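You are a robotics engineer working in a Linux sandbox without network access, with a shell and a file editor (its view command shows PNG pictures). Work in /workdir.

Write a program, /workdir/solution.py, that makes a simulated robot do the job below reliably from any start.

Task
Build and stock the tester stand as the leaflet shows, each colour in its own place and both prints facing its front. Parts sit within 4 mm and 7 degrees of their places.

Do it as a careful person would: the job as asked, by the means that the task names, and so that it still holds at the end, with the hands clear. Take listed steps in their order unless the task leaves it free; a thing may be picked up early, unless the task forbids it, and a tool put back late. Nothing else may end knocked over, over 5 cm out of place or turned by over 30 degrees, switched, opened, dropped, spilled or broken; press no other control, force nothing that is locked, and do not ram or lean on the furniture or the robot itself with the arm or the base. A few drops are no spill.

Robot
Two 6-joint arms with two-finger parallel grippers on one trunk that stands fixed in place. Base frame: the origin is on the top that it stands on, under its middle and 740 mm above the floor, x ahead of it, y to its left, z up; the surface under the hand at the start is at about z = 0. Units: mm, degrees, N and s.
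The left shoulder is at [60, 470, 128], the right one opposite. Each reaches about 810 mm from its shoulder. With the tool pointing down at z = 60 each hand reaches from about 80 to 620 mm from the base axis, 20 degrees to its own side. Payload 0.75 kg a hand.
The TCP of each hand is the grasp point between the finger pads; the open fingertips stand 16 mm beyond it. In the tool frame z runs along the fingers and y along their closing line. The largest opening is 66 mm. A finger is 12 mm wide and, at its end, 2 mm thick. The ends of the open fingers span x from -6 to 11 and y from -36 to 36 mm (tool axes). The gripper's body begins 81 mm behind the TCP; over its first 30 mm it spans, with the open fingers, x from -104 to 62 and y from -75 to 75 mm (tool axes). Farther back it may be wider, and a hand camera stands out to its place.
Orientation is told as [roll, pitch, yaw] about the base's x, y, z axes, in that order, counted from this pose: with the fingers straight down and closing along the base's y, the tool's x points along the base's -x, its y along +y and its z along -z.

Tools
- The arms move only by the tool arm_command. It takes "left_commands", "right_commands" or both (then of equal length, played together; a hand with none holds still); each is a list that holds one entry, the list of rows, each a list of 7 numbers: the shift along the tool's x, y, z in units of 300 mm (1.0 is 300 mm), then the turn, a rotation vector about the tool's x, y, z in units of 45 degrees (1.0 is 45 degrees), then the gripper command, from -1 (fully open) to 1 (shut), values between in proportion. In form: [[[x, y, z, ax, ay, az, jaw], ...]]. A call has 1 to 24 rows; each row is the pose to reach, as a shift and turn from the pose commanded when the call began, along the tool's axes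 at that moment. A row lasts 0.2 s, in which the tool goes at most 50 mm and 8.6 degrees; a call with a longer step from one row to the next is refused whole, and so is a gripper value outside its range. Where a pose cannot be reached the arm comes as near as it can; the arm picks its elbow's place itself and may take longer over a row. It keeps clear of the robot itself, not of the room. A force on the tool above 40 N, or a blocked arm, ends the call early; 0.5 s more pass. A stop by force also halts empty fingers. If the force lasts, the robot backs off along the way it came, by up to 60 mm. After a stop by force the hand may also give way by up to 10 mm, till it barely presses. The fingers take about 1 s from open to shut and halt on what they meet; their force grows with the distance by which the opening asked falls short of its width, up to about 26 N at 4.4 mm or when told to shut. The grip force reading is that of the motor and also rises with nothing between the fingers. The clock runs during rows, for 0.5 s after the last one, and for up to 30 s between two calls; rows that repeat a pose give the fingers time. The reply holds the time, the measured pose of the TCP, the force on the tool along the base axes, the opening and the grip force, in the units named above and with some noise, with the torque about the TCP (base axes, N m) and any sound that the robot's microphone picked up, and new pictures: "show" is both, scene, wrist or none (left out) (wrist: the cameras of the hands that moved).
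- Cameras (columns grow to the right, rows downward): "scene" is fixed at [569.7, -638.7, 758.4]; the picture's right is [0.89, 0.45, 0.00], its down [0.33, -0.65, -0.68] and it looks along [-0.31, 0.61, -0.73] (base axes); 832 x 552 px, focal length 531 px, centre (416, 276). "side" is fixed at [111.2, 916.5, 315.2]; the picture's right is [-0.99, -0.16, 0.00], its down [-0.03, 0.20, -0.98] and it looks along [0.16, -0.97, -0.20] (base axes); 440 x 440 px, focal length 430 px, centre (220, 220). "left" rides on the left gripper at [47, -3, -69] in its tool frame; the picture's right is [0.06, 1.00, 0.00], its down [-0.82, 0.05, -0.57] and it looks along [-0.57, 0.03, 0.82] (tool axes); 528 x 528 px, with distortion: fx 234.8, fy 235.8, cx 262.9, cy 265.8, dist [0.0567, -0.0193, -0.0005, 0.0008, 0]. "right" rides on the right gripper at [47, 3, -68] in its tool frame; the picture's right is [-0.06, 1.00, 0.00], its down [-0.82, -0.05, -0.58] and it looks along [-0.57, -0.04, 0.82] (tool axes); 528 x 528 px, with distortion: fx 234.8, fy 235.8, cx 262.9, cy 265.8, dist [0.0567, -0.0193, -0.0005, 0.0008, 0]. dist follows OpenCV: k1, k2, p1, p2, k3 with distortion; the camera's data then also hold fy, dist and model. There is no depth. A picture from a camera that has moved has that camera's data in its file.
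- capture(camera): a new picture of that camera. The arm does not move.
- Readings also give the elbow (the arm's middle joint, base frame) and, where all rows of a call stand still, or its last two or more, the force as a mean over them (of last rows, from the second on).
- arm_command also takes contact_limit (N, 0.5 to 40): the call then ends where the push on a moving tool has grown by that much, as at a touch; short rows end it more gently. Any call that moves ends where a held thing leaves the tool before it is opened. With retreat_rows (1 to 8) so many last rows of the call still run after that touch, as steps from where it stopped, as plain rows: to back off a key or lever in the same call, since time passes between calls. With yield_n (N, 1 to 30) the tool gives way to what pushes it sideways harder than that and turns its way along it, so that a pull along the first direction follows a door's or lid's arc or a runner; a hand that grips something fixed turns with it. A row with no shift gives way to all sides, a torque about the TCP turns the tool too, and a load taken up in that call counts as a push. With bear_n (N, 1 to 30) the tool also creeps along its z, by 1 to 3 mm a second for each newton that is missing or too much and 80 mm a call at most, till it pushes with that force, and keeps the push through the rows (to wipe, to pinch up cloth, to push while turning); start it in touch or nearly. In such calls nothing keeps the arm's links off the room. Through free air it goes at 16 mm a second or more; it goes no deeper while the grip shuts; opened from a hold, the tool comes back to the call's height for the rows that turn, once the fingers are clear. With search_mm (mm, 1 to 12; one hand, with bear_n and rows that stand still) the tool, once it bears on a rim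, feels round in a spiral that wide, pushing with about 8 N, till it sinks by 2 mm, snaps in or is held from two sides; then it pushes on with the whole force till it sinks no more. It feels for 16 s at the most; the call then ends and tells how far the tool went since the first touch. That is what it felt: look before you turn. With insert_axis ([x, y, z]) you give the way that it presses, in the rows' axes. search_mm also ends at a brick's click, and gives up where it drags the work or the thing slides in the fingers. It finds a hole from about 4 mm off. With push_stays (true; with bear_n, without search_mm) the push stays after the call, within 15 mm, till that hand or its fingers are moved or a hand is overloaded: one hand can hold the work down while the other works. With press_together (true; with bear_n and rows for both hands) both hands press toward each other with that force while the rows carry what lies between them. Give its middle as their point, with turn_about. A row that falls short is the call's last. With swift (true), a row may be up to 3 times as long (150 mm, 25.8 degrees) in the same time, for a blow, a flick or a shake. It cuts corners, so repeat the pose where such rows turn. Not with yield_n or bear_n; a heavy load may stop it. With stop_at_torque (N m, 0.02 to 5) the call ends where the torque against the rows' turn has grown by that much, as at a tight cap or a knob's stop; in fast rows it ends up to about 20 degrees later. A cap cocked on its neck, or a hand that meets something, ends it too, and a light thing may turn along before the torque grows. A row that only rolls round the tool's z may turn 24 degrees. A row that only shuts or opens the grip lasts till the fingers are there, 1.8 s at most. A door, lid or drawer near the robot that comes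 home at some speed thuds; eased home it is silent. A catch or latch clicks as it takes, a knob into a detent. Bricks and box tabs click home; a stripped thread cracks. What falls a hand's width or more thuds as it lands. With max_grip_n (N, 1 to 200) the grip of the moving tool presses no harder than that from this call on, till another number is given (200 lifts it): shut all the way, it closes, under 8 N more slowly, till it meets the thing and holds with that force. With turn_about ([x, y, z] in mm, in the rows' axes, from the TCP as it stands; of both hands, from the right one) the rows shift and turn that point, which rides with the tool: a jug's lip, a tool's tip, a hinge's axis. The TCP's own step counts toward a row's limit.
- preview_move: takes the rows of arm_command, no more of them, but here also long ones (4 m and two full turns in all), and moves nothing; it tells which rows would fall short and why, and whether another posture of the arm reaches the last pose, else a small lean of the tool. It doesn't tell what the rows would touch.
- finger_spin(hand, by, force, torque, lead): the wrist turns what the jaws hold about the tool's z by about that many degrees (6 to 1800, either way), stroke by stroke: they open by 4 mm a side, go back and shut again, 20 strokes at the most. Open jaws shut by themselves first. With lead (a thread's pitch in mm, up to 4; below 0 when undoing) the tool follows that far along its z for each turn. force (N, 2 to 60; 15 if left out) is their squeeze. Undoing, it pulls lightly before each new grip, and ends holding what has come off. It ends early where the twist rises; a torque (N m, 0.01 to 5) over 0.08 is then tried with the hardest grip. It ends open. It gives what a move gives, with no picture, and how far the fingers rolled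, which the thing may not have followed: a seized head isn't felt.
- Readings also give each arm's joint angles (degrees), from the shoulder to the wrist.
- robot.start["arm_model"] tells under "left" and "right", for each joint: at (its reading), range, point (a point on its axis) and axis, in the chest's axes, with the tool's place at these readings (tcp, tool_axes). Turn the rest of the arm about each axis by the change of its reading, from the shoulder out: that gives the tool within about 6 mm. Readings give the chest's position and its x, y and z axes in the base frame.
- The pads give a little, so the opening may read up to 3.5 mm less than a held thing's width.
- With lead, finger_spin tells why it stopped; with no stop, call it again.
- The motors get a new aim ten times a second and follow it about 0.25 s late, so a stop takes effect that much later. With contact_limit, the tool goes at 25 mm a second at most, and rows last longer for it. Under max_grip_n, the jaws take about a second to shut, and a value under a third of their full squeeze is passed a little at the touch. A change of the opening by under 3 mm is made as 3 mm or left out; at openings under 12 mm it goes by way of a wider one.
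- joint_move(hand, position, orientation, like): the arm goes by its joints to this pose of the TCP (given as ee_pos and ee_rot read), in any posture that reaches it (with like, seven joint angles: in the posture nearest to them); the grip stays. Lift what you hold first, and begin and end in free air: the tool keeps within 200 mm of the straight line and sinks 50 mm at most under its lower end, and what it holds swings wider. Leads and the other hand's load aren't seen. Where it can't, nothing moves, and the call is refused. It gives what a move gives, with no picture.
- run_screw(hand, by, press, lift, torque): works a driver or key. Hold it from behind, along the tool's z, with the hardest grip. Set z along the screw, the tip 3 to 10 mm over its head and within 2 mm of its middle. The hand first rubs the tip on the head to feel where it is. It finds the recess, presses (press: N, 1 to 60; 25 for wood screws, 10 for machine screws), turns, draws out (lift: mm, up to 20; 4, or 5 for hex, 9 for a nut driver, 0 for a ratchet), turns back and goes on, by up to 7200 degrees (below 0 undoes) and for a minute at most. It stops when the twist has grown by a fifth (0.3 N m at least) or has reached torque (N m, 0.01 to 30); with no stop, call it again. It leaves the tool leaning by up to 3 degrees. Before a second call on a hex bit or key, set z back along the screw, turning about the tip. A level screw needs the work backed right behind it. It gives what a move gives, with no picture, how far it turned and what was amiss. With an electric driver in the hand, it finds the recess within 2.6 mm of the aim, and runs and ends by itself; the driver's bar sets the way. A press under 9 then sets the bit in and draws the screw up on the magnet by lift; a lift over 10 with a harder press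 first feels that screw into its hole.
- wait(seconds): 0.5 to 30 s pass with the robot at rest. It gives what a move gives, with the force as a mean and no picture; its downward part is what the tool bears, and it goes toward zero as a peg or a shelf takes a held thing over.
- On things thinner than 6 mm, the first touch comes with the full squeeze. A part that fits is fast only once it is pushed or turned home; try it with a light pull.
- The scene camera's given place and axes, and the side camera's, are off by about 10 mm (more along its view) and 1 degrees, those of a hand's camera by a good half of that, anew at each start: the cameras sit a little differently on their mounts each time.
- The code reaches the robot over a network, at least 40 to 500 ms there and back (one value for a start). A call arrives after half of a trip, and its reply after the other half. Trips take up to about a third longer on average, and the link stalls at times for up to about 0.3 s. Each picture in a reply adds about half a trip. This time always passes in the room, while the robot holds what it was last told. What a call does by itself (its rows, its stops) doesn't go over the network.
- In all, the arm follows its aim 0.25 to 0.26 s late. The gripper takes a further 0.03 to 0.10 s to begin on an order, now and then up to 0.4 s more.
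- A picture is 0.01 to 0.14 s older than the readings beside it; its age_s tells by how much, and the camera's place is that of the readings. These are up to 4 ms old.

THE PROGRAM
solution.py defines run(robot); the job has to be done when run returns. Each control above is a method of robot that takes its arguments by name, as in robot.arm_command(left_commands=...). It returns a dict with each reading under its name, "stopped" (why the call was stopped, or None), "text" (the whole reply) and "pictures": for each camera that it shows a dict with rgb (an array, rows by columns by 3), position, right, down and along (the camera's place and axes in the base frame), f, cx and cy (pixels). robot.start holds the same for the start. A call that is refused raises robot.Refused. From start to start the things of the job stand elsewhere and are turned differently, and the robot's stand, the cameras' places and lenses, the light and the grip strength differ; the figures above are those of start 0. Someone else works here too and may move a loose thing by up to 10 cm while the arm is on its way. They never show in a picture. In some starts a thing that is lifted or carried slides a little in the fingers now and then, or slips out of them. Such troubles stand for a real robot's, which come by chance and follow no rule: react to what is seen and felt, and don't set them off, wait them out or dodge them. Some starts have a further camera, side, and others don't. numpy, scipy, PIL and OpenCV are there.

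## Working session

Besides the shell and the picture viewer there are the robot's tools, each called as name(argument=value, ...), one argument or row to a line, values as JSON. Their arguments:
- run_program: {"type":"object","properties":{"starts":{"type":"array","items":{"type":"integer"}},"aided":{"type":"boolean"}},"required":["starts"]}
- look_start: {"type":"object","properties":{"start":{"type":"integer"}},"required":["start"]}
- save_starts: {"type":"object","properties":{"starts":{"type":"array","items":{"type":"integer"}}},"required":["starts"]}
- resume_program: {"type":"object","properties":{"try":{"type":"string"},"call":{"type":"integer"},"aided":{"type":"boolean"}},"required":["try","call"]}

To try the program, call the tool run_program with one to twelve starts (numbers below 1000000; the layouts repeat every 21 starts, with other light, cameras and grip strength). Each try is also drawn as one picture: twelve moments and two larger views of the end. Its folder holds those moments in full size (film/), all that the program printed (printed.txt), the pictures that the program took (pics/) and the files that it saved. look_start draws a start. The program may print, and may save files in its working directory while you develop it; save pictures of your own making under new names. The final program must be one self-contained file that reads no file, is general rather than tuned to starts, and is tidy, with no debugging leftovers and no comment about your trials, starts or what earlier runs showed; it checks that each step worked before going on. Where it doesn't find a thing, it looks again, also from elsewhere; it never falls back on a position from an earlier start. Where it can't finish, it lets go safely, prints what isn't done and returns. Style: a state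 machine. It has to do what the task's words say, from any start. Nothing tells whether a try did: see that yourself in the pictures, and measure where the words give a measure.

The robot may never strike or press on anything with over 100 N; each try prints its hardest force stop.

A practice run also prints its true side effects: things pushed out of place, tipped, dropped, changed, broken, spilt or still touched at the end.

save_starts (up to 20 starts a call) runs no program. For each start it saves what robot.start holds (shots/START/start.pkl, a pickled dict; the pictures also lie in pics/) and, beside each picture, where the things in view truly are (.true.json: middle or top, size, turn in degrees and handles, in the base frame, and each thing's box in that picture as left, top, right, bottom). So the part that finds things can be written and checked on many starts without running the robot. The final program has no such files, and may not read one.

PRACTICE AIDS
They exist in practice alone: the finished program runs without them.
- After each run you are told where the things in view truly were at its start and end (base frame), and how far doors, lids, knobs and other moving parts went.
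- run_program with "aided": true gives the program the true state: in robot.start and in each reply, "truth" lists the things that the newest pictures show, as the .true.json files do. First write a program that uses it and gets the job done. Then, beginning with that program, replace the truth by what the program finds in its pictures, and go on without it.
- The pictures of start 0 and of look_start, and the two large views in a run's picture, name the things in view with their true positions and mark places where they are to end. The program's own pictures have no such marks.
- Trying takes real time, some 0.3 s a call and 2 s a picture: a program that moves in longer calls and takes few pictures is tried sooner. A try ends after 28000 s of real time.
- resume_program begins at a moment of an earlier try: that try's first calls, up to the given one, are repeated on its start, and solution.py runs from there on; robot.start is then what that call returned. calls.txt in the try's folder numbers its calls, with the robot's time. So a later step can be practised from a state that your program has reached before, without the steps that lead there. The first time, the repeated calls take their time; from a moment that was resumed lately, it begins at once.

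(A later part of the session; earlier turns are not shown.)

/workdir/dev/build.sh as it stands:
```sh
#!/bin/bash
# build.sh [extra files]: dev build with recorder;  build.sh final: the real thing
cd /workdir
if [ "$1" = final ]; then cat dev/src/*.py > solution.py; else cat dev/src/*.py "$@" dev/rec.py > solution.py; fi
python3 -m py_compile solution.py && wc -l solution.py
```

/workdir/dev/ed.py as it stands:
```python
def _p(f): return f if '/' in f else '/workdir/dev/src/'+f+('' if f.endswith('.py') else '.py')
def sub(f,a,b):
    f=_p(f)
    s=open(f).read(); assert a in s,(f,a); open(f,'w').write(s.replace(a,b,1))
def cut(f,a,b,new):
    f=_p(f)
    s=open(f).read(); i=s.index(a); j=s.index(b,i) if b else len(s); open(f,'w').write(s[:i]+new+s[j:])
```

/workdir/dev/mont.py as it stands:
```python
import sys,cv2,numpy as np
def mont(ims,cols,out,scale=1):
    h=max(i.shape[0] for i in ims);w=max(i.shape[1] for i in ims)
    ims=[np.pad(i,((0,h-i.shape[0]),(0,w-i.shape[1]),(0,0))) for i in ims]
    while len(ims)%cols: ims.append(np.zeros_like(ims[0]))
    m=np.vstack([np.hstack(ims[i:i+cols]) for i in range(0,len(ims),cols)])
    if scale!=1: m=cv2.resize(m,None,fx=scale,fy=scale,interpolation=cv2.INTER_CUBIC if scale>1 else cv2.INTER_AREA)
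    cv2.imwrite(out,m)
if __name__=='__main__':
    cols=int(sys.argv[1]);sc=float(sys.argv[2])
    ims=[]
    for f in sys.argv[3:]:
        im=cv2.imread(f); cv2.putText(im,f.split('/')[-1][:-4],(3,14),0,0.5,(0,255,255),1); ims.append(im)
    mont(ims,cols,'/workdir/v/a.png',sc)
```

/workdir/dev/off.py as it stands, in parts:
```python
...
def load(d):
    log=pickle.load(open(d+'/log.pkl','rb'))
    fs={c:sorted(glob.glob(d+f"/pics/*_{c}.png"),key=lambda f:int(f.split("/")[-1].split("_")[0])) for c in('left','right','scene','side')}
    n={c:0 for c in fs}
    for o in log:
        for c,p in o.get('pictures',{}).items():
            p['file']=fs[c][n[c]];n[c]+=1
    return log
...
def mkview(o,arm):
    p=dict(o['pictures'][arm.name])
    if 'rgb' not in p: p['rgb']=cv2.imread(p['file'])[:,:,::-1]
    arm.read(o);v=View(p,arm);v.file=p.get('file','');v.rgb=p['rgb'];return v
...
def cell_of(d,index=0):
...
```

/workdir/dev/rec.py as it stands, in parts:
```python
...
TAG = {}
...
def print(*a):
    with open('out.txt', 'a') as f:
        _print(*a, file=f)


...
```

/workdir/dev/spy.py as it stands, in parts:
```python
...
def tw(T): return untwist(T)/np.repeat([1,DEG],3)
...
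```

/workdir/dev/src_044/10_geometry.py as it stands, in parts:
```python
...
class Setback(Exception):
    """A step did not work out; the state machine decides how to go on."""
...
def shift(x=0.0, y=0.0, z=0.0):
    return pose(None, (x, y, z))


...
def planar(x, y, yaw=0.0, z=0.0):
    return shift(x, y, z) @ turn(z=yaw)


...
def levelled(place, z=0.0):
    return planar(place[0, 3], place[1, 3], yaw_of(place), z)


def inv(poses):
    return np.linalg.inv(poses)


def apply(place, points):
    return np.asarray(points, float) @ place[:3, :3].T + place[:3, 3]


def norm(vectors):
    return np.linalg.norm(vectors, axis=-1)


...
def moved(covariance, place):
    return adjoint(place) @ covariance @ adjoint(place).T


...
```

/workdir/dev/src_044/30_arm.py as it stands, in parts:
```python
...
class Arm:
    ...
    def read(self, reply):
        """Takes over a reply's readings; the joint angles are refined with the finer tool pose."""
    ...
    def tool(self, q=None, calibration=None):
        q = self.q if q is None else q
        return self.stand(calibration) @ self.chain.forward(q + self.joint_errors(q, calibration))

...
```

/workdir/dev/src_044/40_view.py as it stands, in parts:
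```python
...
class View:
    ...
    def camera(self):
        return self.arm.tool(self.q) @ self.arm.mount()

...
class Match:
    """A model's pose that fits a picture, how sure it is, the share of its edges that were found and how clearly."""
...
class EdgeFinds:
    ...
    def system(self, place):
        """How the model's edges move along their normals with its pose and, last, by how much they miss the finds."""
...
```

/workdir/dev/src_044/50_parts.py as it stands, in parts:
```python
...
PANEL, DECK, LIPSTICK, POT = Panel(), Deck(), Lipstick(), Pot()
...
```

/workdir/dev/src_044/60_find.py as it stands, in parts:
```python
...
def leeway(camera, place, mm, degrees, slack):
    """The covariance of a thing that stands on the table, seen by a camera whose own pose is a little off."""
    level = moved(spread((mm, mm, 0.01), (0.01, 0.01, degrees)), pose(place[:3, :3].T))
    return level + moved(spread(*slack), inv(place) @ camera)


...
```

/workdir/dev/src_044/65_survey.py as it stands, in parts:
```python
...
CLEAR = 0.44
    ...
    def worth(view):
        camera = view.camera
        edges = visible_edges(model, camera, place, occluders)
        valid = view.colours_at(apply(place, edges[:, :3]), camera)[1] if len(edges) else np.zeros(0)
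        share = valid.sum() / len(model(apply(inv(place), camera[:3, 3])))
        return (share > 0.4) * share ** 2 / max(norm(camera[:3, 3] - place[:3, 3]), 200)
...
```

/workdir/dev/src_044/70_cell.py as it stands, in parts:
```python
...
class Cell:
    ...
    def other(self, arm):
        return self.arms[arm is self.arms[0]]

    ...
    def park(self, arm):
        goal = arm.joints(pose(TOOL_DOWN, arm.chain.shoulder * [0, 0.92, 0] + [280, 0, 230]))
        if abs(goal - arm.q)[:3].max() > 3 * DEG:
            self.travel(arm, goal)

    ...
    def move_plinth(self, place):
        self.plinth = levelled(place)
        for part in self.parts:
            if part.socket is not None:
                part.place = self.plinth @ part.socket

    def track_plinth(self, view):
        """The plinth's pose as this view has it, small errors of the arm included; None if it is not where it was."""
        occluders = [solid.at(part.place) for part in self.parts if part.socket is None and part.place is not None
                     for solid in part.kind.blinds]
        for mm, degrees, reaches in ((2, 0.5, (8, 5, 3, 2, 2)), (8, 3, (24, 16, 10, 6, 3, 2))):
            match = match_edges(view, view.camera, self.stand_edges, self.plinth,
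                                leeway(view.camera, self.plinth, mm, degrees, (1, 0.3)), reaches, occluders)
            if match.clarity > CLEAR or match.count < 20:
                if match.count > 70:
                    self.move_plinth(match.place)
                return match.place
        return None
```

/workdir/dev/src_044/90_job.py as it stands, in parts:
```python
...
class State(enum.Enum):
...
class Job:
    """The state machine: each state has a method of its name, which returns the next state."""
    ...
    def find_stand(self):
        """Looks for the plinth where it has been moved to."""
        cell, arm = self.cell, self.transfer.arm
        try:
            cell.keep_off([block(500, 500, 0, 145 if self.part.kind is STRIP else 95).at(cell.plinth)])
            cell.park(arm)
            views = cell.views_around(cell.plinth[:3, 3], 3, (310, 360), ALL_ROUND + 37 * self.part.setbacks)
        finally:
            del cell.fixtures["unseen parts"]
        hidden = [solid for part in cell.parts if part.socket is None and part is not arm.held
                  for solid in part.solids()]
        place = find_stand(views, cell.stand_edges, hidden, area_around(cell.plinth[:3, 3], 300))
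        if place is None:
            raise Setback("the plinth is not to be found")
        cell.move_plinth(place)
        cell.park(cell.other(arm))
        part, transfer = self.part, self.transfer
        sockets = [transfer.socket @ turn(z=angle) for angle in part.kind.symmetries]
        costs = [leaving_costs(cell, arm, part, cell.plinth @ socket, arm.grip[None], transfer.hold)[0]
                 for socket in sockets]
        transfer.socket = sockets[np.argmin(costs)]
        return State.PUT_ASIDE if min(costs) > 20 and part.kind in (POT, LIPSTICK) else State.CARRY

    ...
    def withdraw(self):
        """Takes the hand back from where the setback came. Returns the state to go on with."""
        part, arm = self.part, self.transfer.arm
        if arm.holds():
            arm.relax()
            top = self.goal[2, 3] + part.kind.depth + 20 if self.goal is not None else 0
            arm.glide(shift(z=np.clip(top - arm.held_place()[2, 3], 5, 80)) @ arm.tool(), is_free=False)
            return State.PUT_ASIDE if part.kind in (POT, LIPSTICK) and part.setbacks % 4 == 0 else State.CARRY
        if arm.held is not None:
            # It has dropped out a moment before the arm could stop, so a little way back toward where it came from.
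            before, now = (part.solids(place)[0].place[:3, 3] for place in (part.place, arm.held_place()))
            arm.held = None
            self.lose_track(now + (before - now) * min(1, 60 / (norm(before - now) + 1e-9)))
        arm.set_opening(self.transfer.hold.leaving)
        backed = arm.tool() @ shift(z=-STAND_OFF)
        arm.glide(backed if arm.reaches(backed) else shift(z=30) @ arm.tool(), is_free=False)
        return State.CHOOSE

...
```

View /workdir/v/a.png

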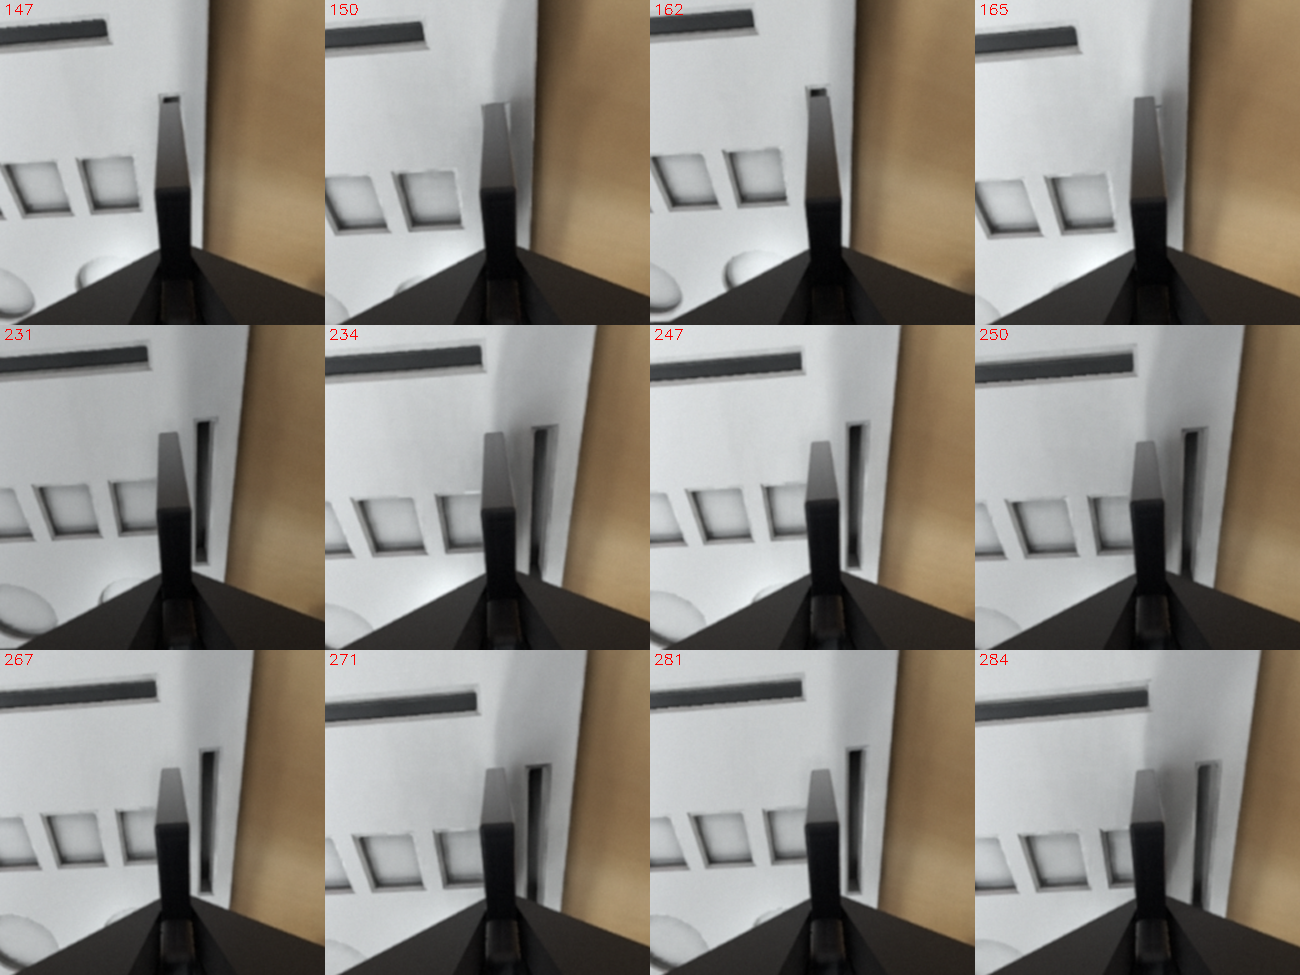

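run_program(
  starts=[204],
)

```text
start 204: the program ran to its end; ended at 1165 s after 500 calls; force stops 0; side effects: none; picture: runs/045_start204/film.png
truly, at the start (base frame, mm): tester plinth middle [182.0, -24.0, 11.0], turned -70.0 degrees; side panel middle [216.0, 290.0, 38.0], turned -90.0 degrees; side panel middle [216.0, 210.0, 38.0], turned -90.0 degrees; header card middle [381.0, 250.0, 72.0], turned -90.0 degrees; front strip middle [306.0, 250.0, 22.0], turned -90.0 degrees; lipstick deck middle [382.0, -248.0, 17.0], turned -85.0 degrees; beige lipstick middle [97.0, -238.0, 37.0], turned -55.0 degrees; pink lipstick middle [524.0, -337.0, 37.0], turned 80.0 degrees; orange lipstick middle [403.0, -74.0, 37.0], turned 117.0 degrees; red lipstick middle [388.0, 39.0, 37.0], turned 129.0 degrees; purple lipstick middle [244.0, -228.0, 37.0], turned -89.0 degrees; brown lipstick middle [311.0, -235.0, 37.0], turned 5.0 degrees; green balm pot middle [343.0, -55.0, 14.0], turned 65.0 degrees; yellow balm pot middle [312.0, -413.0, 14.0], turned 66.0 degrees; blue balm pot middle [162.0, -238.0, 14.0], turned 56.0 degrees; leaflet middle [572.0, -20.0, 133.0], turned -88.0 degrees
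truly, at the end (base frame, mm): tester plinth middle [182.0, -25.0, 11.0], turned -69.0 degrees; side panel middle [162.0, 79.0, 40.0], turned -69.0 degrees; side panel middle [235.0, -116.0, 40.0], turned 111.0 degrees; header card middle [242.0, -3.0, 74.0], turned -69.0 degrees; front strip middle [118.0, -49.0, 30.0], turned -69.0 degrees; lipstick deck middle [199.0, -18.0, 65.0], turned -69.0 degrees; beige lipstick middle [172.0, 54.0, 54.0], turned 21.0 degrees; pink lipstick middle [183.0, 25.0, 54.0], turned 110.0 degrees; orange lipstick middle [194.0, -4.0, 54.0], turned 111.0 degrees; red lipstick middle [204.0, -33.0, 54.0], turned 21.0 degrees; purple lipstick middle [216.0, -61.0, 54.0], turned -159.0 degrees; brown lipstick middle [227.0, -91.0, 54.0], turned 21.0 degrees; green balm pot middle [123.0, 26.0, 30.0], turned -64.0 degrees; yellow balm pot middle [147.0, -38.0, 30.0], turned 177.0 degrees; blue balm pot middle [171.0, -101.0, 30.0], turned 107.0 degrees; round overcap middle [262.0, 531.0, 15.0], turned -90.0 degrees
calls 501 pictures 128 cpu 161 t 1165.0
```

```bash
cd /workdir && sed -n 128,275p dev/src/40_view.py; grep -n "def find_plinth" -B22 -A26 dev/src/60_find.py
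```

```text
            middle, along = normals.sum(0) * half, np.eye(3)[axis]
            facing = normals @ (local - middle) / norm(local - middle)
            if facing.max() <= 0 or (facing.min() > 0 and not creases):
                continue
            if facing.min() > 0:
                outward = normals.sum(0) / np.sqrt(2)
                style = (-normals[facing.argmin()], ANY, creases)
            else:
                outward = np.cross(along, local - middle)
                outward *= np.sign(outward @ normals.sum(0)) / norm(outward)
                style = (-outward, contrast, np.clip(2.5 * facing.max(), 0.3, 1) if is_glossy else 1.0)
            middle = middle + bevel * outward
            edges.append(line_edge(middle - along * half[axis], middle + along * half[axis], *style, step=step))
    return placed_edges(np.vstack(edges), solid.place)


def placed_edges(edges, place):
    result = edges.copy()
    result[:, :3] = apply(place, edges[:, :3])
    for column in (3, 6):
        result[:, column:column + 3] = edges[:, column:column + 3] @ place[:3, :3].T
    return result


def without_contrast(edges):
    return edges * np.r_[np.ones(9), ANY, 1]


def wall_slant(edges, eye):
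    """For rim edges: how far the wall under them is turned toward the eye, as a tangent."""
    sight = eye - edges[:, :3]
    return -(sight * edges[:, 6:9]).sum(1) / sight[:, 2]


class Match:
    """A model's pose that fits a picture, how sure it is, the share of its edges that were found and how clearly."""

    def __init__(self, place, covariance, support=0.0, count=0, clarity=0.0):
        self.place, self.covariance, self.support, self.count, self.clarity = place, covariance, support, count, clarity


def project_edges(view, relative, edges):
    """Where the edge samples lie in the picture, their normals there, and the pixels to a mm along them."""
    pixels = view.project(apply(relative, edges[:, :3]))
    along = view.project(apply(relative, edges[:, :3] + edges[:, 3:6] * 0.5)) - pixels
    inward = view.project(apply(relative, edges[:, :3] + edges[:, 6:9] * 0.5)) - pixels
    normals = along[:, ::-1] * [-1, 1] / (norm(along)[:, None] + 1e-9)
    return pixels, normals * np.where((normals * inward).sum(1) < 0, -1, 1)[:, None], 2 * norm(along)


def edge_strength(steps, contrast):
    """How much colour steps look like the expected contrast; without one, any step counts."""
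    return np.where(contrast.any(-1), (steps * contrast).sum(-1), norm(steps) * 0.6)


def search_edges(view, pixels, normals, contrast, reach):
    """The offset and the strength of the best edge along each normal, and whether it was in view."""
    stride = 0.5 if reach < 8 else 1.0
    offsets = np.arange(-reach - 1.5, reach + 1.51, stride)
    colours, valid = view.sample(pixels[:, None] + offsets[:, None] * normals[:, None])
    strength = edge_strength(colours[:, 2:] - colours[:, :-2], contrast[:, None]) / (2 * stride)
    strength = np.where(valid[:, 2:] & valid[:, :-2], strength, 0)
    offsets = offsets[2:-2]
    before, middle, after = strength[:, :-2], strength[:, 1:-1], strength[:, 2:]
    peaks = (middle >= before) & (middle > after) & (middle > 0) & valid[:, :-4] & valid[:, 4:]
    best = np.argmax(peaks * np.sqrt(abs(middle)) * np.exp(-0.5 * (offsets / reach) ** 2), 1)
    a, b, c, is_peak = (values[np.arange(len(best)), best] for values in (before, middle, after, peaks))
    fine = np.clip((a - c) / (2 * (a - 2 * b + c) - 1e-9), -1, 1)
    centre = len(offsets) // 2 + 2
    return offsets[best] + fine * stride, b * is_peak, valid[:, centre - 3:centre + 4].all(1)


def visible_edges(model, camera, place, occluders):
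    edges = model(apply(inv(place), camera[:3, 3]))
    points = apply(place, edges[:, :3])
    return edges[(apply(inv(camera), points)[:, 2] > 15) & in_sight(camera[:3, 3], points, occluders)]


class EdgeFinds:
    """The edges that one view shows near where a model's edges are expected."""

    def __init__(self, view, camera, edges, place, reach):
        self.view, self.to_camera, self.points = view, inv(camera), edges[:, :3]
        pixels, self.normals, scale = project_edges(view, self.to_camera @ place, edges)
        offsets, self.strength, self.in_view = search_edges(view, pixels, self.normals, edges[:, 9:12], reach)
        self.targets = pixels + offsets[:, None] * self.normals
        self.worth = edges[:, 12] * self.in_view * np.clip(scale, 0.3, 3)

    def system(self, place):
        """How the model's edges move along their normals with its pose and, last, by how much they miss the finds."""
        relative = self.to_camera @ place
        points = apply(relative, self.points)
        pixels = self.view.project(points)
        pulls = np.stack([((self.view.project(points + 0.01 * axis) - pixels) * self.normals).sum(1) / 0.01
                          for axis in relative[:3, :3].T], 1)
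        return np.column_stack([pulls, np.cross(self.points, pulls), ((self.targets - pixels) * self.normals).sum(1)])


def match_in_views(sights, model, guess, covariance, reaches, occluders=(), start=None):
    """Fits the model's pose to the edges in the views, each given with its camera's pose.

    The covariance, in the model's frame, holds the pose to the guess.
    """
    place, prior = guess if start is None else start, inv(covariance)
    for reach in reaches:
        visible = [(view, camera, visible_edges(model, camera, place, occluders)) for view, camera in sights]
        finds = [EdgeFinds(*sight, place, reach) for sight in visible if len(sight[2]) >= 6]
        if not finds:
            return Match(place, covariance)
        worth, strength = np.concatenate([(found.worth, found.strength) for found in finds], 1)
        trust = worth * np.clip((strength - 1.2) / 3, 0, 1) / 0.8 ** 2
        for _ in range(4):
            rows = np.vstack([found.system(place) for found in finds])
            system, misses = rows[:, :6], rows[:, 6]
            weights = trust / (1 + (misses / max(0.5, reach / 5)) ** 2) / max(1, reach / 4)
            information = prior + system.T @ (system * weights[:, None])
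            pull = system.T @ (weights * misses) - prior @ untwist(inv(guess) @ place)
            place = place @ twist(np.linalg.solve(information, pull))
    shares = worth / max(worth.sum(), 1e-9)
    return Match(place, inv(information), shares @ ((strength > 2) & (abs(misses) < 1.2)),
                 sum(found.in_view.sum() for found in finds),
                 shares @ (strength / (strength + 3) * np.exp(-0.5 * misses ** 2)))


def match_edges(view, camera, model, guess, covariance, reaches, occluders=(), start=None):
    return match_in_views([(view, camera)], model, guess, covariance, reaches, occluders, start)


def finger_edges(gap):
    lines = (((8.8, -0.45, 14), (-1.4, 0, 15.1), (0, 0, -1), 1.5), ((-1.4, 0, 15.1), (-22.4, 5.8, -42), (1, 0, 0), 2),
             ((8.9, 2.3, 13.9), (16.5, 19.6, -25), (-1, -1, 0), 2))
    return np.vstack([line_edge(*(np.array([start, end, inward]) + np.outer([1, 1, 0], [0, gap / 2, 0])) * [1, side, 1],
                                DARK, step=step) for side in (-1, 1) for start, end, inward, step in lines])


def find_mount(view):
    """Where the camera truly sits on the hand, from the outline of the fingers; None if they do not show well."""
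    view.usable[:] = 1
    edges, tool = finger_edges(view.gap), inv(view.arm.rough_mount)
    normals = project_edges(view, tool, edges)[1]
    across = np.arange(-16, 17, 1.5)
    shifts = np.stack(np.meshgrid(across, across, np.arange(-28, 29, 2)), -1).reshape(-1, 3)
    pixels = view.project(apply(tool, edges[::3, :3]) + shifts[:, None])
    outside, inside = (np.log(view.sample(pixels + way * normals[::3])[0].sum(-1) + 30) for way in (-4, 4))
    start = shift(*shifts[np.clip(outside - inside, -0.3, 0.6).mean(1).argmax()]) @ tool
    match = match_edges(view, np.eye(4), lambda eye: edges, tool, moved(spread((6, 6, 12), 0.6), inv(tool)),
                        (10, 7, 5, 3, 2, 2), start=start)
    return inv(match.place) if match.support > 0.75 else None
12-    found = []
13-    for _ in range(count):
14-        k, row, column = np.unravel_index(scores.argmax(), scores.shape)
15-        found.append(planar(*grid[row, column, :2], yaws[k]))
16-        near = abs((yaws - yaws[k] + 90) % 180 - 90) < 25
17-        scores[near[:, None, None] & (norm(grid - grid[row, column]) < 35)] = -np.inf
18-    return found
19-
20-
21-def rectangle(width, depth, border):
22-    def inside(points):
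23-        excess = np.maximum(abs(points[..., 0]) - width / 2, abs(points[..., 1]) - depth / 2)
24-        return np.where(excess < 0, 1.0, np.where(excess < border, -1.0, 0.0))
25-    return inside
26-
27-
28-def leeway(camera, place, mm, degrees, slack):
29-    """The covariance of a thing that stands on the table, seen by a camera whose own pose is a little off."""
30-    level = moved(spread((mm, mm, 0.01), (0.01, 0.01, degrees)), pose(place[:3, :3].T))
31-    return level + moved(spread(*slack), inv(place) @ camera)
32-
33-
34:def find_plinth(view, occluders=()):
35-    """Searches the whole view for the plinth, though the hand may be tilted well off its reading."""
36-    grid = ground_grid((20, 560), (-280, 320), PLINTH_TOP, 4)
37-    wrist = apply(view.arm.tool(view.q), (0, 0, -view.arm.chain.hand))
38-    for roll, pitch in sorted(itertools.product((0, -5, 5, -10, 10), repeat=2), key=norm)[:13]:
39-        camera = shift(*wrist) @ turn(roll, pitch) @ shift(*-wrist) @ view.camera
40-        colours, valid = view.colours_at(grid, camera)
41-        ratio = (colours + 2) / view.table
42-        whiteness = np.minimum(np.log(ratio[..., 2] / ratio[..., 0]) - 0.25, ratio[..., 1] - 0.7)
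43-        evidence = np.clip(whiteness * 8, -1, 1) * valid
44-        matches = []
45-        for guess in best_placements(evidence, grid, rectangle(232, 154, 20), np.arange(0, 180, 5), 2):
46-            covariance = leeway(camera, guess, 15, 6, (10, 5))
47-            rough = match_edges(view, camera, plinth_outline, guess, covariance, (30, 20, 14, 9, 6), occluders).place
48-            for flip in (turn(), turn(z=180)):
49-                matches.append(match_edges(view, camera, plinth_edges, guess @ flip, moved(covariance, flip),
50-                                           (10, 7, 5, 3, 2, 2), occluders, start=rough @ flip))
51-        best = max(matches, key=lambda match: match.support * min(match.count, 250))
52-        if best.support > 0.88 and best.count > 150:
53-            best.place = view.camera @ inv(camera) @ best.place
54-            return best
55-    return None
56-
57-
58-def find_in_hand(view, arm, has_touched):
59-    """How the held part sits in the hand.
60-
```

```bash
cd /workdir && cat > dev/t_track.py <<'E'
exec(open('/workdir/dev/off.py').read())
def tracked(d,step=1):
    c,log,notes=cell_of(d);P={p.name:p for p in c.parts};last=None;k=0
    for n in notes:
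        if n['kind']=='map':
            for p in c.parts:
                if p.socket is None: p.place=n['places'][p.name]
        if n['kind']=='over':
            a=c.arms[n['arm']=='right'];a.read(log[n['at']]);p=P[n['name']];p.socket=None;p.place=a.tool()@inv(n['grip'])
        if n['kind']=='sink': P[n['name']].place=n['goal']
        if n['kind']=='seated' and last is not None:
            p=P[n['name']];p.socket=inv(last)@n['guess'];p.place=n['guess']
        if n['kind']=='plinth':
            last=n['fit'];k+=1
            if k%step==0:
                a=c.arms[n['arm']=='right'];v=mkview(log[n['view']],a);c.move_plinth(n['guess'])
                yield c,v,n,log[n['view']]['tag']
if __name__=='__main__' and len(sys.argv)>2:
    r=np.random.default_rng(0);out=[]
    _me=match_edges;M=[]
    def match_edges(*a,**k): m=_me(*a,**k);M.append(m);return m
    for d in sys.argv[2:]:
        for c,v,n,tag in tracked(d,2):
            for off in [(0,0,0),(5,0,0),(9,0,0),(15,0,0),(31,0,0),(0,5,0),(0,9,0),(0,18,0),(6,6,3),(50,40,10)]:
                o=np.array(off)*r.choice([-1,1],3);c.move_plinth(n['guess']@planar(*o));M.clear();t0=time.process_time()
                res=c.track_plinth(v);dt=time.process_time()-t0
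                seat=apply(inv(n['fit']),v.camera[:3,3])*[1,1,0];seat=np.clip(seat,(-100,-60,0),(100,60,0))+(0,0,20)
                m=[m for m in M if m.place is res];m=m[0] if m else M[-1]
                err=np.inf if res is None else norm(apply(res,seat)-apply(n['fit'],seat))
                out.append((d[5:],n['view'],tag,off,err,m.clarity,m.count,n['clarity'],n['count'],dt,len(M)))
    pickle.dump(out,open(sys.argv[1],'wb'))
E
cat > dev/t_track2.py <<'E'
import pickle,sys,numpy as np
o=sum([pickle.load(open(f,'rb')) for f in sys.argv[1:]],[])
for off in dict.fromkeys(x[3] for x in o):
    s=[x for x in o if x[3]==off];e=np.array([x[4] for x in s]);cl=np.array([x[5] for x in s]);w=(e>2)&np.isfinite(e)
    print(off,'n',len(s),'right',(e<=2).sum(),'wrong',w.sum(),'none',np.isinf(e).sum(),'cl right',np.percentile(cl[e<=2],[0,2,10,50]).round(2) if (e<=2).any() else '','cl wrong',np.percentile(cl[w],[50,90,100]).round(2) if w.any() else '','cpu %.2f'%np.mean([x[9] for x in s]))
E
export OMP_NUM_THREADS=1 OPENBLAS_NUM_THREADS=1; time (python3 dev/t_track.py /tmp/k1.pkl runs/045_start204 runs/040_start172 runs/040_start174 & python3 dev/t_track.py /tmp/k2.pkl runs/042_start194 runs/040_start177 runs/040_start180; wait); python3 dev/t_track2.py /tmp/k1.pkl /tmp/k2.pkl; grep -h "^ plinth" runs/0{39,40}_*/out.txt | awk '{print $(NF-1)}' | sort -n | awk '{a[NR]=$1} END{print NR; for(i=1;i<=12;i++) printf "%s ",a[i]; print a[int(NR*0.02)],a[int(NR*0.05)],a[int(NR*0.1)],a[int(NR*0.5)]}'
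```

```text
(0, 0, 0) n 177 right 176 wrong 1 none 0 cl right [0.44 0.58 0.59 0.75] cl wrong [0.72 0.72 0.72] cpu 0.06
(5, 0, 0) n 177 right 169 wrong 8 none 0 cl right [0.46 0.57 0.59 0.73] cl wrong [0.67 0.74 0.8 ] cpu 0.06
(9, 0, 0) n 177 right 119 wrong 58 none 0 cl right [0.5  0.54 0.58 0.71] cl wrong [0.61 0.77 0.84] cpu 0.07
(15, 0, 0) n 177 right 69 wrong 101 none 7 cl right [0.44 0.52 0.58 0.63] cl wrong [0.6  0.73 0.82] cpu 0.10
(31, 0, 0) n 177 right 5 wrong 93 none 79 cl right [0.6  0.6  0.6  0.61] cl wrong [0.58 0.75 0.86] cpu 0.10
(0, 5, 0) n 177 right 175 wrong 1 none 1 cl right [0.45 0.56 0.59 0.73] cl wrong [0.6 0.6 0.6] cpu 0.07
(0, 9, 0) n 177 right 154 wrong 7 none 16 cl right [0.44 0.58 0.59 0.73] cl wrong [0.49 0.6  0.72] cpu 0.12
(0, 18, 0) n 177 right 86 wrong 18 none 73 cl right [0.44 0.56 0.58 0.68] cl wrong [0.49 0.56 0.72] cpu 0.13
(6, 6, 3) n 177 right 161 wrong 14 none 2 cl right [0.44 0.55 0.58 0.72] cl wrong [0.58 0.75 0.77] cpu 0.08
(50, 40, 10) n 177 right 0 wrong 1 none 176 cl right  cl wrong [0.1 0.1 0.1] cpu 0.13
1415
0.00 0.00 0.48 0.49 0.49 0.50 0.50 0.50 0.51 0.51 0.52 0.52 0.54 0.57 0.60 0.73
real	1m33.986s
user	2m55.515s
sys	0m5.637s
```

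```bash
cd /workdir && python3 - <<'E'
exec(open('dev/ed.py').read())
sub('40_view','''    """A model's pose that fits a picture, how sure it is, the share of its edges that were found and how clearly."""

    def __init__(self, place, covariance, support=0.0, count=0, clarity=0.0):
        self.place, self.covariance, self.support, self.count, self.clarity = place, covariance, support, count, clarity
''','''    """A model's pose that fits a picture, how sure it is, the share of its edges that were found and how clearly.

    A long thing that has shifted lengthwise still shows most of its edges clearly. Its firmness tells that: it is the
    clarity of the edges that fix its x, or of those that fix its y, whichever is less.
    """

    def __init__(self, place, covariance, support=0.0, count=0, clarity=0.0, firmness=0.0):
        self.place, self.covariance, self.support, self.count = place, covariance, support, count
        self.clarity, self.firmness = clarity, firmness
''')
sub('40_view','''    shares = worth / max(worth.sum(), 1e-9)
    return Match(place, inv(information), shares @ ((strength > 2) & (abs(misses) < 1.2)),
                 sum(found.in_view.sum() for found in finds),
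                 shares @ (strength / (strength + 3) * np.exp(-0.5 * misses ** 2)))
''','''    shares, clarities = worth / max(worth.sum(), 1e-9), strength / (strength + 3) * np.exp(-0.5 * misses ** 2)
    fixing = worth * (system[:, :2].T / (norm(system[:, :2]) + 1e-9)) ** 2
    return Match(place, inv(information), shares @ ((strength > 2) & (abs(misses) < 1.2)),
                 sum(found.in_view.sum() for found in finds), shares @ clarities,
                 min((fixing @ clarities + 1.5) / (fixing.sum(1) + 3)))
''')
E
sed -i 's/m.clarity,m.count,n\[.clarity.\]/m.firmness,m.count,m.clarity/' dev/t_track.py
export OMP_NUM_THREADS=1 OPENBLAS_NUM_THREADS=1; time (python3 dev/t_track.py /tmp/k1.pkl runs/045_start204 runs/040_start172 runs/040_start174 & python3 dev/t_track.py /tmp/k2.pkl runs/042_start194 runs/040_start177 runs/040_start180; wait); python3 dev/t_track2.py /tmp/k1.pkl /tmp/k2.pkl; python3 - <<'E'
import pickle,numpy as np
o=sum([pickle.load(open(f,'rb')) for f in ('/tmp/k1.pkl','/tmp/k2.pkl')],[])
for x in sorted([x for x in o if x[3]==(0,0,0)],key=lambda x:x[5])[:10]: print(x[:3],np.round(x[4:9],2))
print()
for x in sorted([x for x in o if 2<x[4]<1e9],key=lambda x:-x[5])[:25]: print(x[:4],np.round(x[4:9],2))
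E
```

```text
(0, 0, 0) n 177 right 176 wrong 1 none 0 cl right [0.41 0.53 0.56 0.67] cl wrong [0.69 0.69 0.69] cpu 0.06
(5, 0, 0) n 177 right 169 wrong 8 none 0 cl right [0.36 0.51 0.55 0.67] cl wrong [0.21 0.49 0.7 ] cpu 0.06
(9, 0, 0) n 177 right 119 wrong 58 none 0 cl right [0.26 0.4  0.54 0.66] cl wrong [0.14 0.38 0.69] cpu 0.07
(15, 0, 0) n 177 right 69 wrong 101 none 7 cl right [0.35 0.44 0.53 0.62] cl wrong [0.14 0.29 0.69] cpu 0.10
(31, 0, 0) n 177 right 5 wrong 93 none 79 cl right [0.56 0.56 0.57 0.58] cl wrong [0.19 0.42 0.66] cpu 0.10
(0, 5, 0) n 177 right 175 wrong 1 none 1 cl right [0.32 0.51 0.55 0.67] cl wrong [0.32 0.32 0.32] cpu 0.07
(0, 9, 0) n 177 right 154 wrong 7 none 16 cl right [0.41 0.52 0.55 0.67] cl wrong [0.47 0.59 0.69] cpu 0.12
(0, 18, 0) n 177 right 86 wrong 18 none 73 cl right [0.41 0.52 0.54 0.64] cl wrong [0.38 0.5  0.69] cpu 0.14
(6, 6, 3) n 177 right 161 wrong 14 none 2 cl right [0.39 0.47 0.54 0.66] cl wrong [0.3 0.6 0.7] cpu 0.09
(50, 40, 10) n 177 right 0 wrong 1 none 176 cl right  cl wrong [0.13 0.13 0.13] cpu 0.14
('040_start177', 465, 'verify blue balm pot') [  0.71   0.41 354.     0.44 316.  ]
('040_start177', 520, 'verify front strip') [  0.91   0.5  307.     0.52 312.  ]
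('045_start204', 221, 'align pink lipstick') [1.90e-01 5.10e-01 3.12e+02 7.90e-01 3.10e+02]
('040_start177', 421, 'align yellow balm pot') [ 0.79  0.53 76.    0.61 77.  ]
('040_start174', 473, 'inspect') [  0.91   0.53 340.     0.58 346.  ]
('040_start172', 498, 'inspect') [  0.44   0.53 329.     0.57 325.  ]
('040_start172', 498, 'inspect') [  0.63   0.53 329.     0.58 325.  ]
('040_start174', 473, 'inspect') [  0.9    0.53 344.     0.58 346.  ]
('040_start174', 473, 'inspect') [  0.89   0.53 340.     0.58 346.  ]
('040_start174', 473, 'inspect') [  0.9    0.53 340.     0.58 346.  ]

('040_start172', 456, 'align header card', (6, 6, 3)) [  2.83   0.7  181.     0.73 171.  ]
('040_start172', 456, 'align header card', (5, 0, 0)) [  2.02   0.7  182.     0.72 171.  ]
('040_start172', 456, 'align header card', (15, 0, 0)) [  2.11   0.69 183.     0.72 171.  ]
('040_start172', 456, 'align header card', (0, 18, 0)) [  2.23   0.69 179.     0.72 171.  ]
('040_start172', 456, 'align header card', (0, 9, 0)) [  2.18   0.69 183.     0.72 171.  ]
('040_start172', 456, 'align header card', (9, 0, 0)) [  2.54   0.69 181.     0.72 171.  ]
('040_start172', 456, 'align header card', (0, 0, 0)) [  2.07   0.69 182.     0.72 171.  ]
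('045_start204', 162, 'align lipstick deck', (31, 0, 0)) [31.01  0.66 86.    0.82 89.  ]
('042_start194', 412, 'verify yellow balm pot', (15, 0, 0)) [  2.09   0.65 255.     0.72 260.  ]
('042_start194', 125, 'verify first side panel', (31, 0, 0)) [ 21.58   0.64 302.     0.66 309.  ]
('042_start194', 375, 'align green balm pot', (31, 0, 0)) [30.55  0.63 61.    0.66 67.  ]
('045_start204', 162, 'align lipstick deck', (9, 0, 0)) [11.45  0.63 93.    0.81 89.  ]
('040_start172', 185, 'verify beige lipstick', (6, 6, 3)) [  3.85   0.6  365.     0.62 358.  ]
('042_start194', 125, 'verify first side panel', (6, 6, 3)) [  3.59   0.58 311.     0.66 309.  ]
('040_start177', 83, 'align first side panel', (0, 18, 0)) [ 15.25   0.55 130.     0.55 157.  ]
('045_start204', 162, 'align lipstick deck', (0, 9, 0)) [10.41  0.51 57.    0.52 89.  ]
('042_start194', 192, 'align beige lipstick', (31, 0, 0)) [ 31.95   0.51 326.     0.71 272.  ]
('045_start204', 162, 'align lipstick deck', (6, 6, 3)) [10.63  0.5  57.    0.52 89.  ]
('040_start172', 120, 'verify second side panel', (15, 0, 0)) [ 16.19   0.5  299.     0.63 288.  ]
('040_start174', 163, 'align lipstick deck', (31, 0, 0)) [ 31.17   0.5  127.     0.84 135.  ]
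('040_start174', 111, 'align first side panel', (0, 9, 0)) [ 15.39   0.49 178.     0.49 197.  ]
('040_start172', 385, 'verify green balm pot', (6, 6, 3)) [  2.69   0.49 313.     0.72 311.  ]
('040_start177', 136, 'align lipstick deck', (0, 18, 0)) [ 10.98   0.48  73.     0.48 110.  ]
('045_start204', 124, 'verify first side panel', (9, 0, 0)) [  3.95   0.47 323.     0.69 309.  ]
('040_start172', 137, 'align lipstick deck', (0, 18, 0)) [ 11.69   0.47  92.     0.47 162.  ]
real	1m36.568s
user	2m59.447s
sys	0m5.275s
```

```bash
cd /workdir && python3 - <<'E'
exec(open('dev/ed.py').read())
sub('70_cell','''        for mm, degrees, reaches in ((2, 0.5, (8, 5, 3, 2, 2)), (8, 3, (24, 16, 10, 6, 3, 2))):
            match = match_edges(view, view.camera, self.stand_edges, self.plinth,
                                leeway(view.camera, self.plinth, mm, degrees, (1, 0.3)), reaches, occluders)
            if match.clarity > CLEAR or match.count < 20:
                if match.count > 70:
                    self.move_plinth(match.place)
                return match.place
        return None
''','''        match = follow_stand(view, self.stand_edges, self.plinth, occluders)
        if match and match.count > 70:
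            self.move_plinth(match.place)
        return match and match.place
''')
sub('60_find','''def find_in_hand(view''','''def follow_stand(view, model, place, occluders):
    """Fits the stand at its last place or, as it is light and may have slid, near it. None if it is not there."""
    def fit(guess, mm, degrees, reaches):
        return match_edges(view, view.camera, model, guess, leeway(view.camera, guess, mm, degrees, (1, 0.3)),
                           reaches, occluders)

    def merit(match):
        return match.clarity + match.firmness - 0.004 * min(norm(match.place[:3, 3] - place[:3, 3]), 25)

    best = fit(place, 2, 0.5, (8, 5, 3, 2, 2))
    if best.count < 20 or min(best.clarity, best.firmness) > 0.58:
        return best
    best = max(best, fit(place, 8, 3, (24, 16, 10, 6, 3, 2)), key=merit)
    slides = [(x, 0) for x in (-32, -24, -16, -8, 8, 16, 24, 32)] + [(0, y) for y in (-18, -9, 9, 18)]
    best = max([best] + [fit(levelled(best.place) @ shift(*slide), 3, 2, (10, 6, 3, 2, 2)) for slide in slides],
               key=merit)
    return best if best.clarity > CLEAR and best.firmness > 0.35 else None


def find_in_hand(view''')
E
grep -n "^CLEAR" dev/src/*.py; grep -n "^def shift" -A3 dev/src/10_geometry.py
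sed -i 's/(50,40,10)\]/(15,12,2),(50,40,10)]/' dev/t_track.py
export OMP_NUM_THREADS=1 OPENBLAS_NUM_THREADS=1; time (python3 dev/t_track.py /tmp/k1.pkl runs/045_start204 runs/040_start172  & python3 dev/t_track.py /tmp/k2.pkl runs/042_start194 runs/040_start177 ; wait); python3 dev/t_track2.py /tmp/k1.pkl /tmp/k2.pkl; python3 - <<'E'
import pickle,numpy as np
np.set_printoptions(suppress=True)
o=sum([pickle.load(open(f,'rb')) for f in ('/tmp/k1.pkl','/tmp/k2.pkl')],[])
for x in sorted([x for x in o if 3<x[4]<1e9],key=lambda x:-x[5])[:25]: print(x[:4],np.round(x[4:],2))
E
```

```text
dev/src/65_survey.py:6:CLEAR = 0.44
37:def shift(x=0.0, y=0.0, z=0.0):
38-    return pose(None, (x, y, z))
39-
40-
(0, 0, 0) n 119 right 118 wrong 1 none 0 cl right [0.47 0.52 0.56 0.68] cl wrong [0.69 0.69 0.69] cpu 0.21
(5, 0, 0) n 119 right 118 wrong 1 none 0 cl right [0.47 0.52 0.56 0.68] cl wrong [0.7 0.7 0.7] cpu 0.26
(9, 0, 0) n 119 right 115 wrong 4 none 0 cl right [0.47 0.51 0.56 0.67] cl wrong [0.62 0.64 0.64] cpu 0.51
(15, 0, 0) n 119 right 117 wrong 2 none 0 cl right [0.42 0.51 0.56 0.68] cl wrong [0.67 0.69 0.7 ] cpu 0.78
(31, 0, 0) n 119 right 116 wrong 1 none 2 cl right [0.47 0.51 0.56 0.68] cl wrong [0.7 0.7 0.7] cpu 0.79
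(0, 5, 0) n 119 right 118 wrong 0 none 1 cl right [0.47 0.52 0.56 0.68] cl wrong  cpu 0.28
(0, 9, 0) n 119 right 117 wrong 1 none 1 cl right [0.43 0.5  0.56 0.68] cl wrong [0.7 0.7 0.7] cpu 0.67
(0, 18, 0) n 119 right 115 wrong 3 none 1 cl right [0.47 0.51 0.56 0.68] cl wrong [0.46 0.65 0.7 ] cpu 0.79
(6, 6, 3) n 119 right 117 wrong 1 none 1 cl right [0.47 0.52 0.56 0.67] cl wrong [0.7 0.7 0.7] cpu 0.45
(15, 12, 2) n 119 right 91 wrong 6 none 22 cl right [0.5  0.53 0.56 0.68] cl wrong [0.49 0.62 0.7 ] cpu 0.78
(50, 40, 10) n 119 right 0 wrong 1 none 118 cl right  cl wrong [0.51 0.51 0.51] cpu 0.78
('045_start204', 162, 'align lipstick deck', (15, 0, 0)) [11.75  0.63 93.    0.82 89.    0.04  1.  ]
('045_start204', 162, 'align lipstick deck', (9, 0, 0)) [11.45  0.63 93.    0.81 89.    0.04  1.  ]
('042_start194', 125, 'verify first side panel', (9, 0, 0)) [  4.82   0.62 311.     0.77 309.     0.04   1.  ]
('040_start177', 83, 'align first side panel', (15, 12, 2)) [ 15.23   0.54 130.     0.55 157.     0.5   14.  ]
('045_start204', 162, 'align lipstick deck', (15, 12, 2)) [22.91  0.52 43.    0.79 89.    0.51 14.  ]
('042_start194', 125, 'verify first side panel', (50, 40, 10)) [ 64.52   0.51 192.     0.54 309.     0.62  14.  ]
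('040_start177', 120, 'verify second side panel', (15, 12, 2)) [ 17.84   0.46 291.     0.59 285.     0.48  14.  ]
('040_start177', 83, 'align first side panel', (0, 18, 0)) [  3.67   0.46 148.     0.53 157.     0.51  14.  ]
('045_start204', 107, 'align first side panel', (0, 18, 0)) [ 14.79   0.43 116.     0.45 148.     0.65  14.  ]
('042_start194', 84, 'align first side panel', (15, 12, 2)) [ 16.39   0.4  141.     0.52 135.     0.87  14.  ]
('042_start194', 139, 'align second side panel', (15, 12, 2)) [ 16.34   0.38 147.     0.51 136.     0.63  14.  ]
real	6m33.563s
user	12m41.612s
sys	0m3.070s
```

```bash
cd /workdir && python3 - <<'E'
exec(open('dev/ed.py').read())
sub('90_job','''            return State.PUT_ASIDE if part.kind in (POT, LIPSTICK) and part.setbacks % 4 == 0 else State.CARRY
''','''            if part.setbacks % 4 == 3 and self.insertions > 1:
                return State.FIND_STAND
            return State.PUT_ASIDE if part.kind in (POT, LIPSTICK) and part.setbacks % 4 == 0 else State.CARRY
''')
sub('90_job','"""Looks for the plinth where it has been moved to."""','"""Looks for the plinth afresh, as it seems to have been moved."""')
sub('65_survey','CLEAR = 0.44\n','')
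E
head -8 dev/src/60_find.py; sed -n 84,92p dev/src/40_view.py; grep -h "stopped\|found its slot" runs/0{38,39,40,41,44}_*/printed.txt runs/0{39,40}_*/out.txt | sed 's/[0-9]* mm//' | sort | uniq -c
```

```text
# ---------------------------------------------------------------- finding things

def best_placements(evidence, grid, inside, yaws, count):
    """Slides a shape over a map of evidence for and against it; `inside` weighs points of the shape's frame."""
    cell = grid[0, 1, 0] - grid[0, 0, 0]
    reach = int(160 / cell) * cell
    around = ground_grid((-reach, reach + 1), (-reach, reach + 1), 0, cell)
        return np.log((colours + 4) / (self.table + 4)) @ TINT_AXES, valid


# ---------------------------------------------------------------- edge models
# An edge sample is a row: point, tangent, the way into the surface, colour contrast, weight.

WHITE, RED, BLUISH = (0.0, 0.2, 0.8), (0.7, -0.7, 0.0), (-0.8, 0.0, 0.8)
DARK, BRIGHT, ANY = (-0.4, -0.4, -0.2), (0.2, 0.4, 0.4), (0.0, 0.0, 0.0)

      1 carry: the left arm was stopped: stopped in row 7 (left hand): the held thing left the tool; the commanded pose is now the measured one
      1 carry: the right arm was stopped: stopped in row 5 (right hand): the held thing left the tool; the commanded pose is now the measured one
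      1 carry: the right arm was stopped: stopped in row 7 (right hand): the held thing left the tool; the commanded pose is now the measured one
      1 grasp: the left arm was stopped: stopped in row 8 (left hand): the held thing left the tool; the commanded pose is now the measured one
     10 insert: the first side panel has stopped  above its seat
      3 insert: the green balm pot has stopped  above its seat
      1 insert: the header card has not found its slot
      1 insert: the header card has stopped  above its seat
```

```bash
cd /workdir && python3 - <<'E'
exec(open('dev/ed.py').read())
sub('90_job','''        cell.move_plinth(place)
        cell.park(cell.other(arm))
''','''        if norm(place[:2, 3] - cell.plinth[:2, 3]) > 4:
            self.insertions = min(self.insertions, 1)
        cell.move_plinth(place)
        cell.park(cell.other(arm))
''')
sub('60_find','''finding things

def best_placements''','''finding things

CLEAR = 0.44


def best_placements''')
E
cat > dev/stall.py <<'E'


# ---- dev only: staged failures to go in, and a wrong belief of where the plinth is
ST={}
_sink2=sink
def sink(arm,goal,mouth):
    job=TAG['job'];name=arm.held.name
    if 'names' not in ST:
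        seed=int(abs(job.robot.start['left_ee_pos'][0]*10))%2
        ST['names']=[('first side panel','red lipstick','header card'),('lipstick deck','yellow balm pot','front strip')][seed]
    if name in ST['names'] and ST.setdefault(name,0)<3:
        ST[name]+=1;raise Setback('staged stall of the '+name)
    return _sink2(arm,goal,mouth)
_fst=Job.find_stand
def fst(self):
    b=self.cell.plinth;r=_fst(self);print(' stand',tw(inv(b)@self.cell.plinth),r);return r
Job.find_stand=fst
E
dev/build.sh dev/spy.py dev/stall.py
```

```text
2835 solution.py
```

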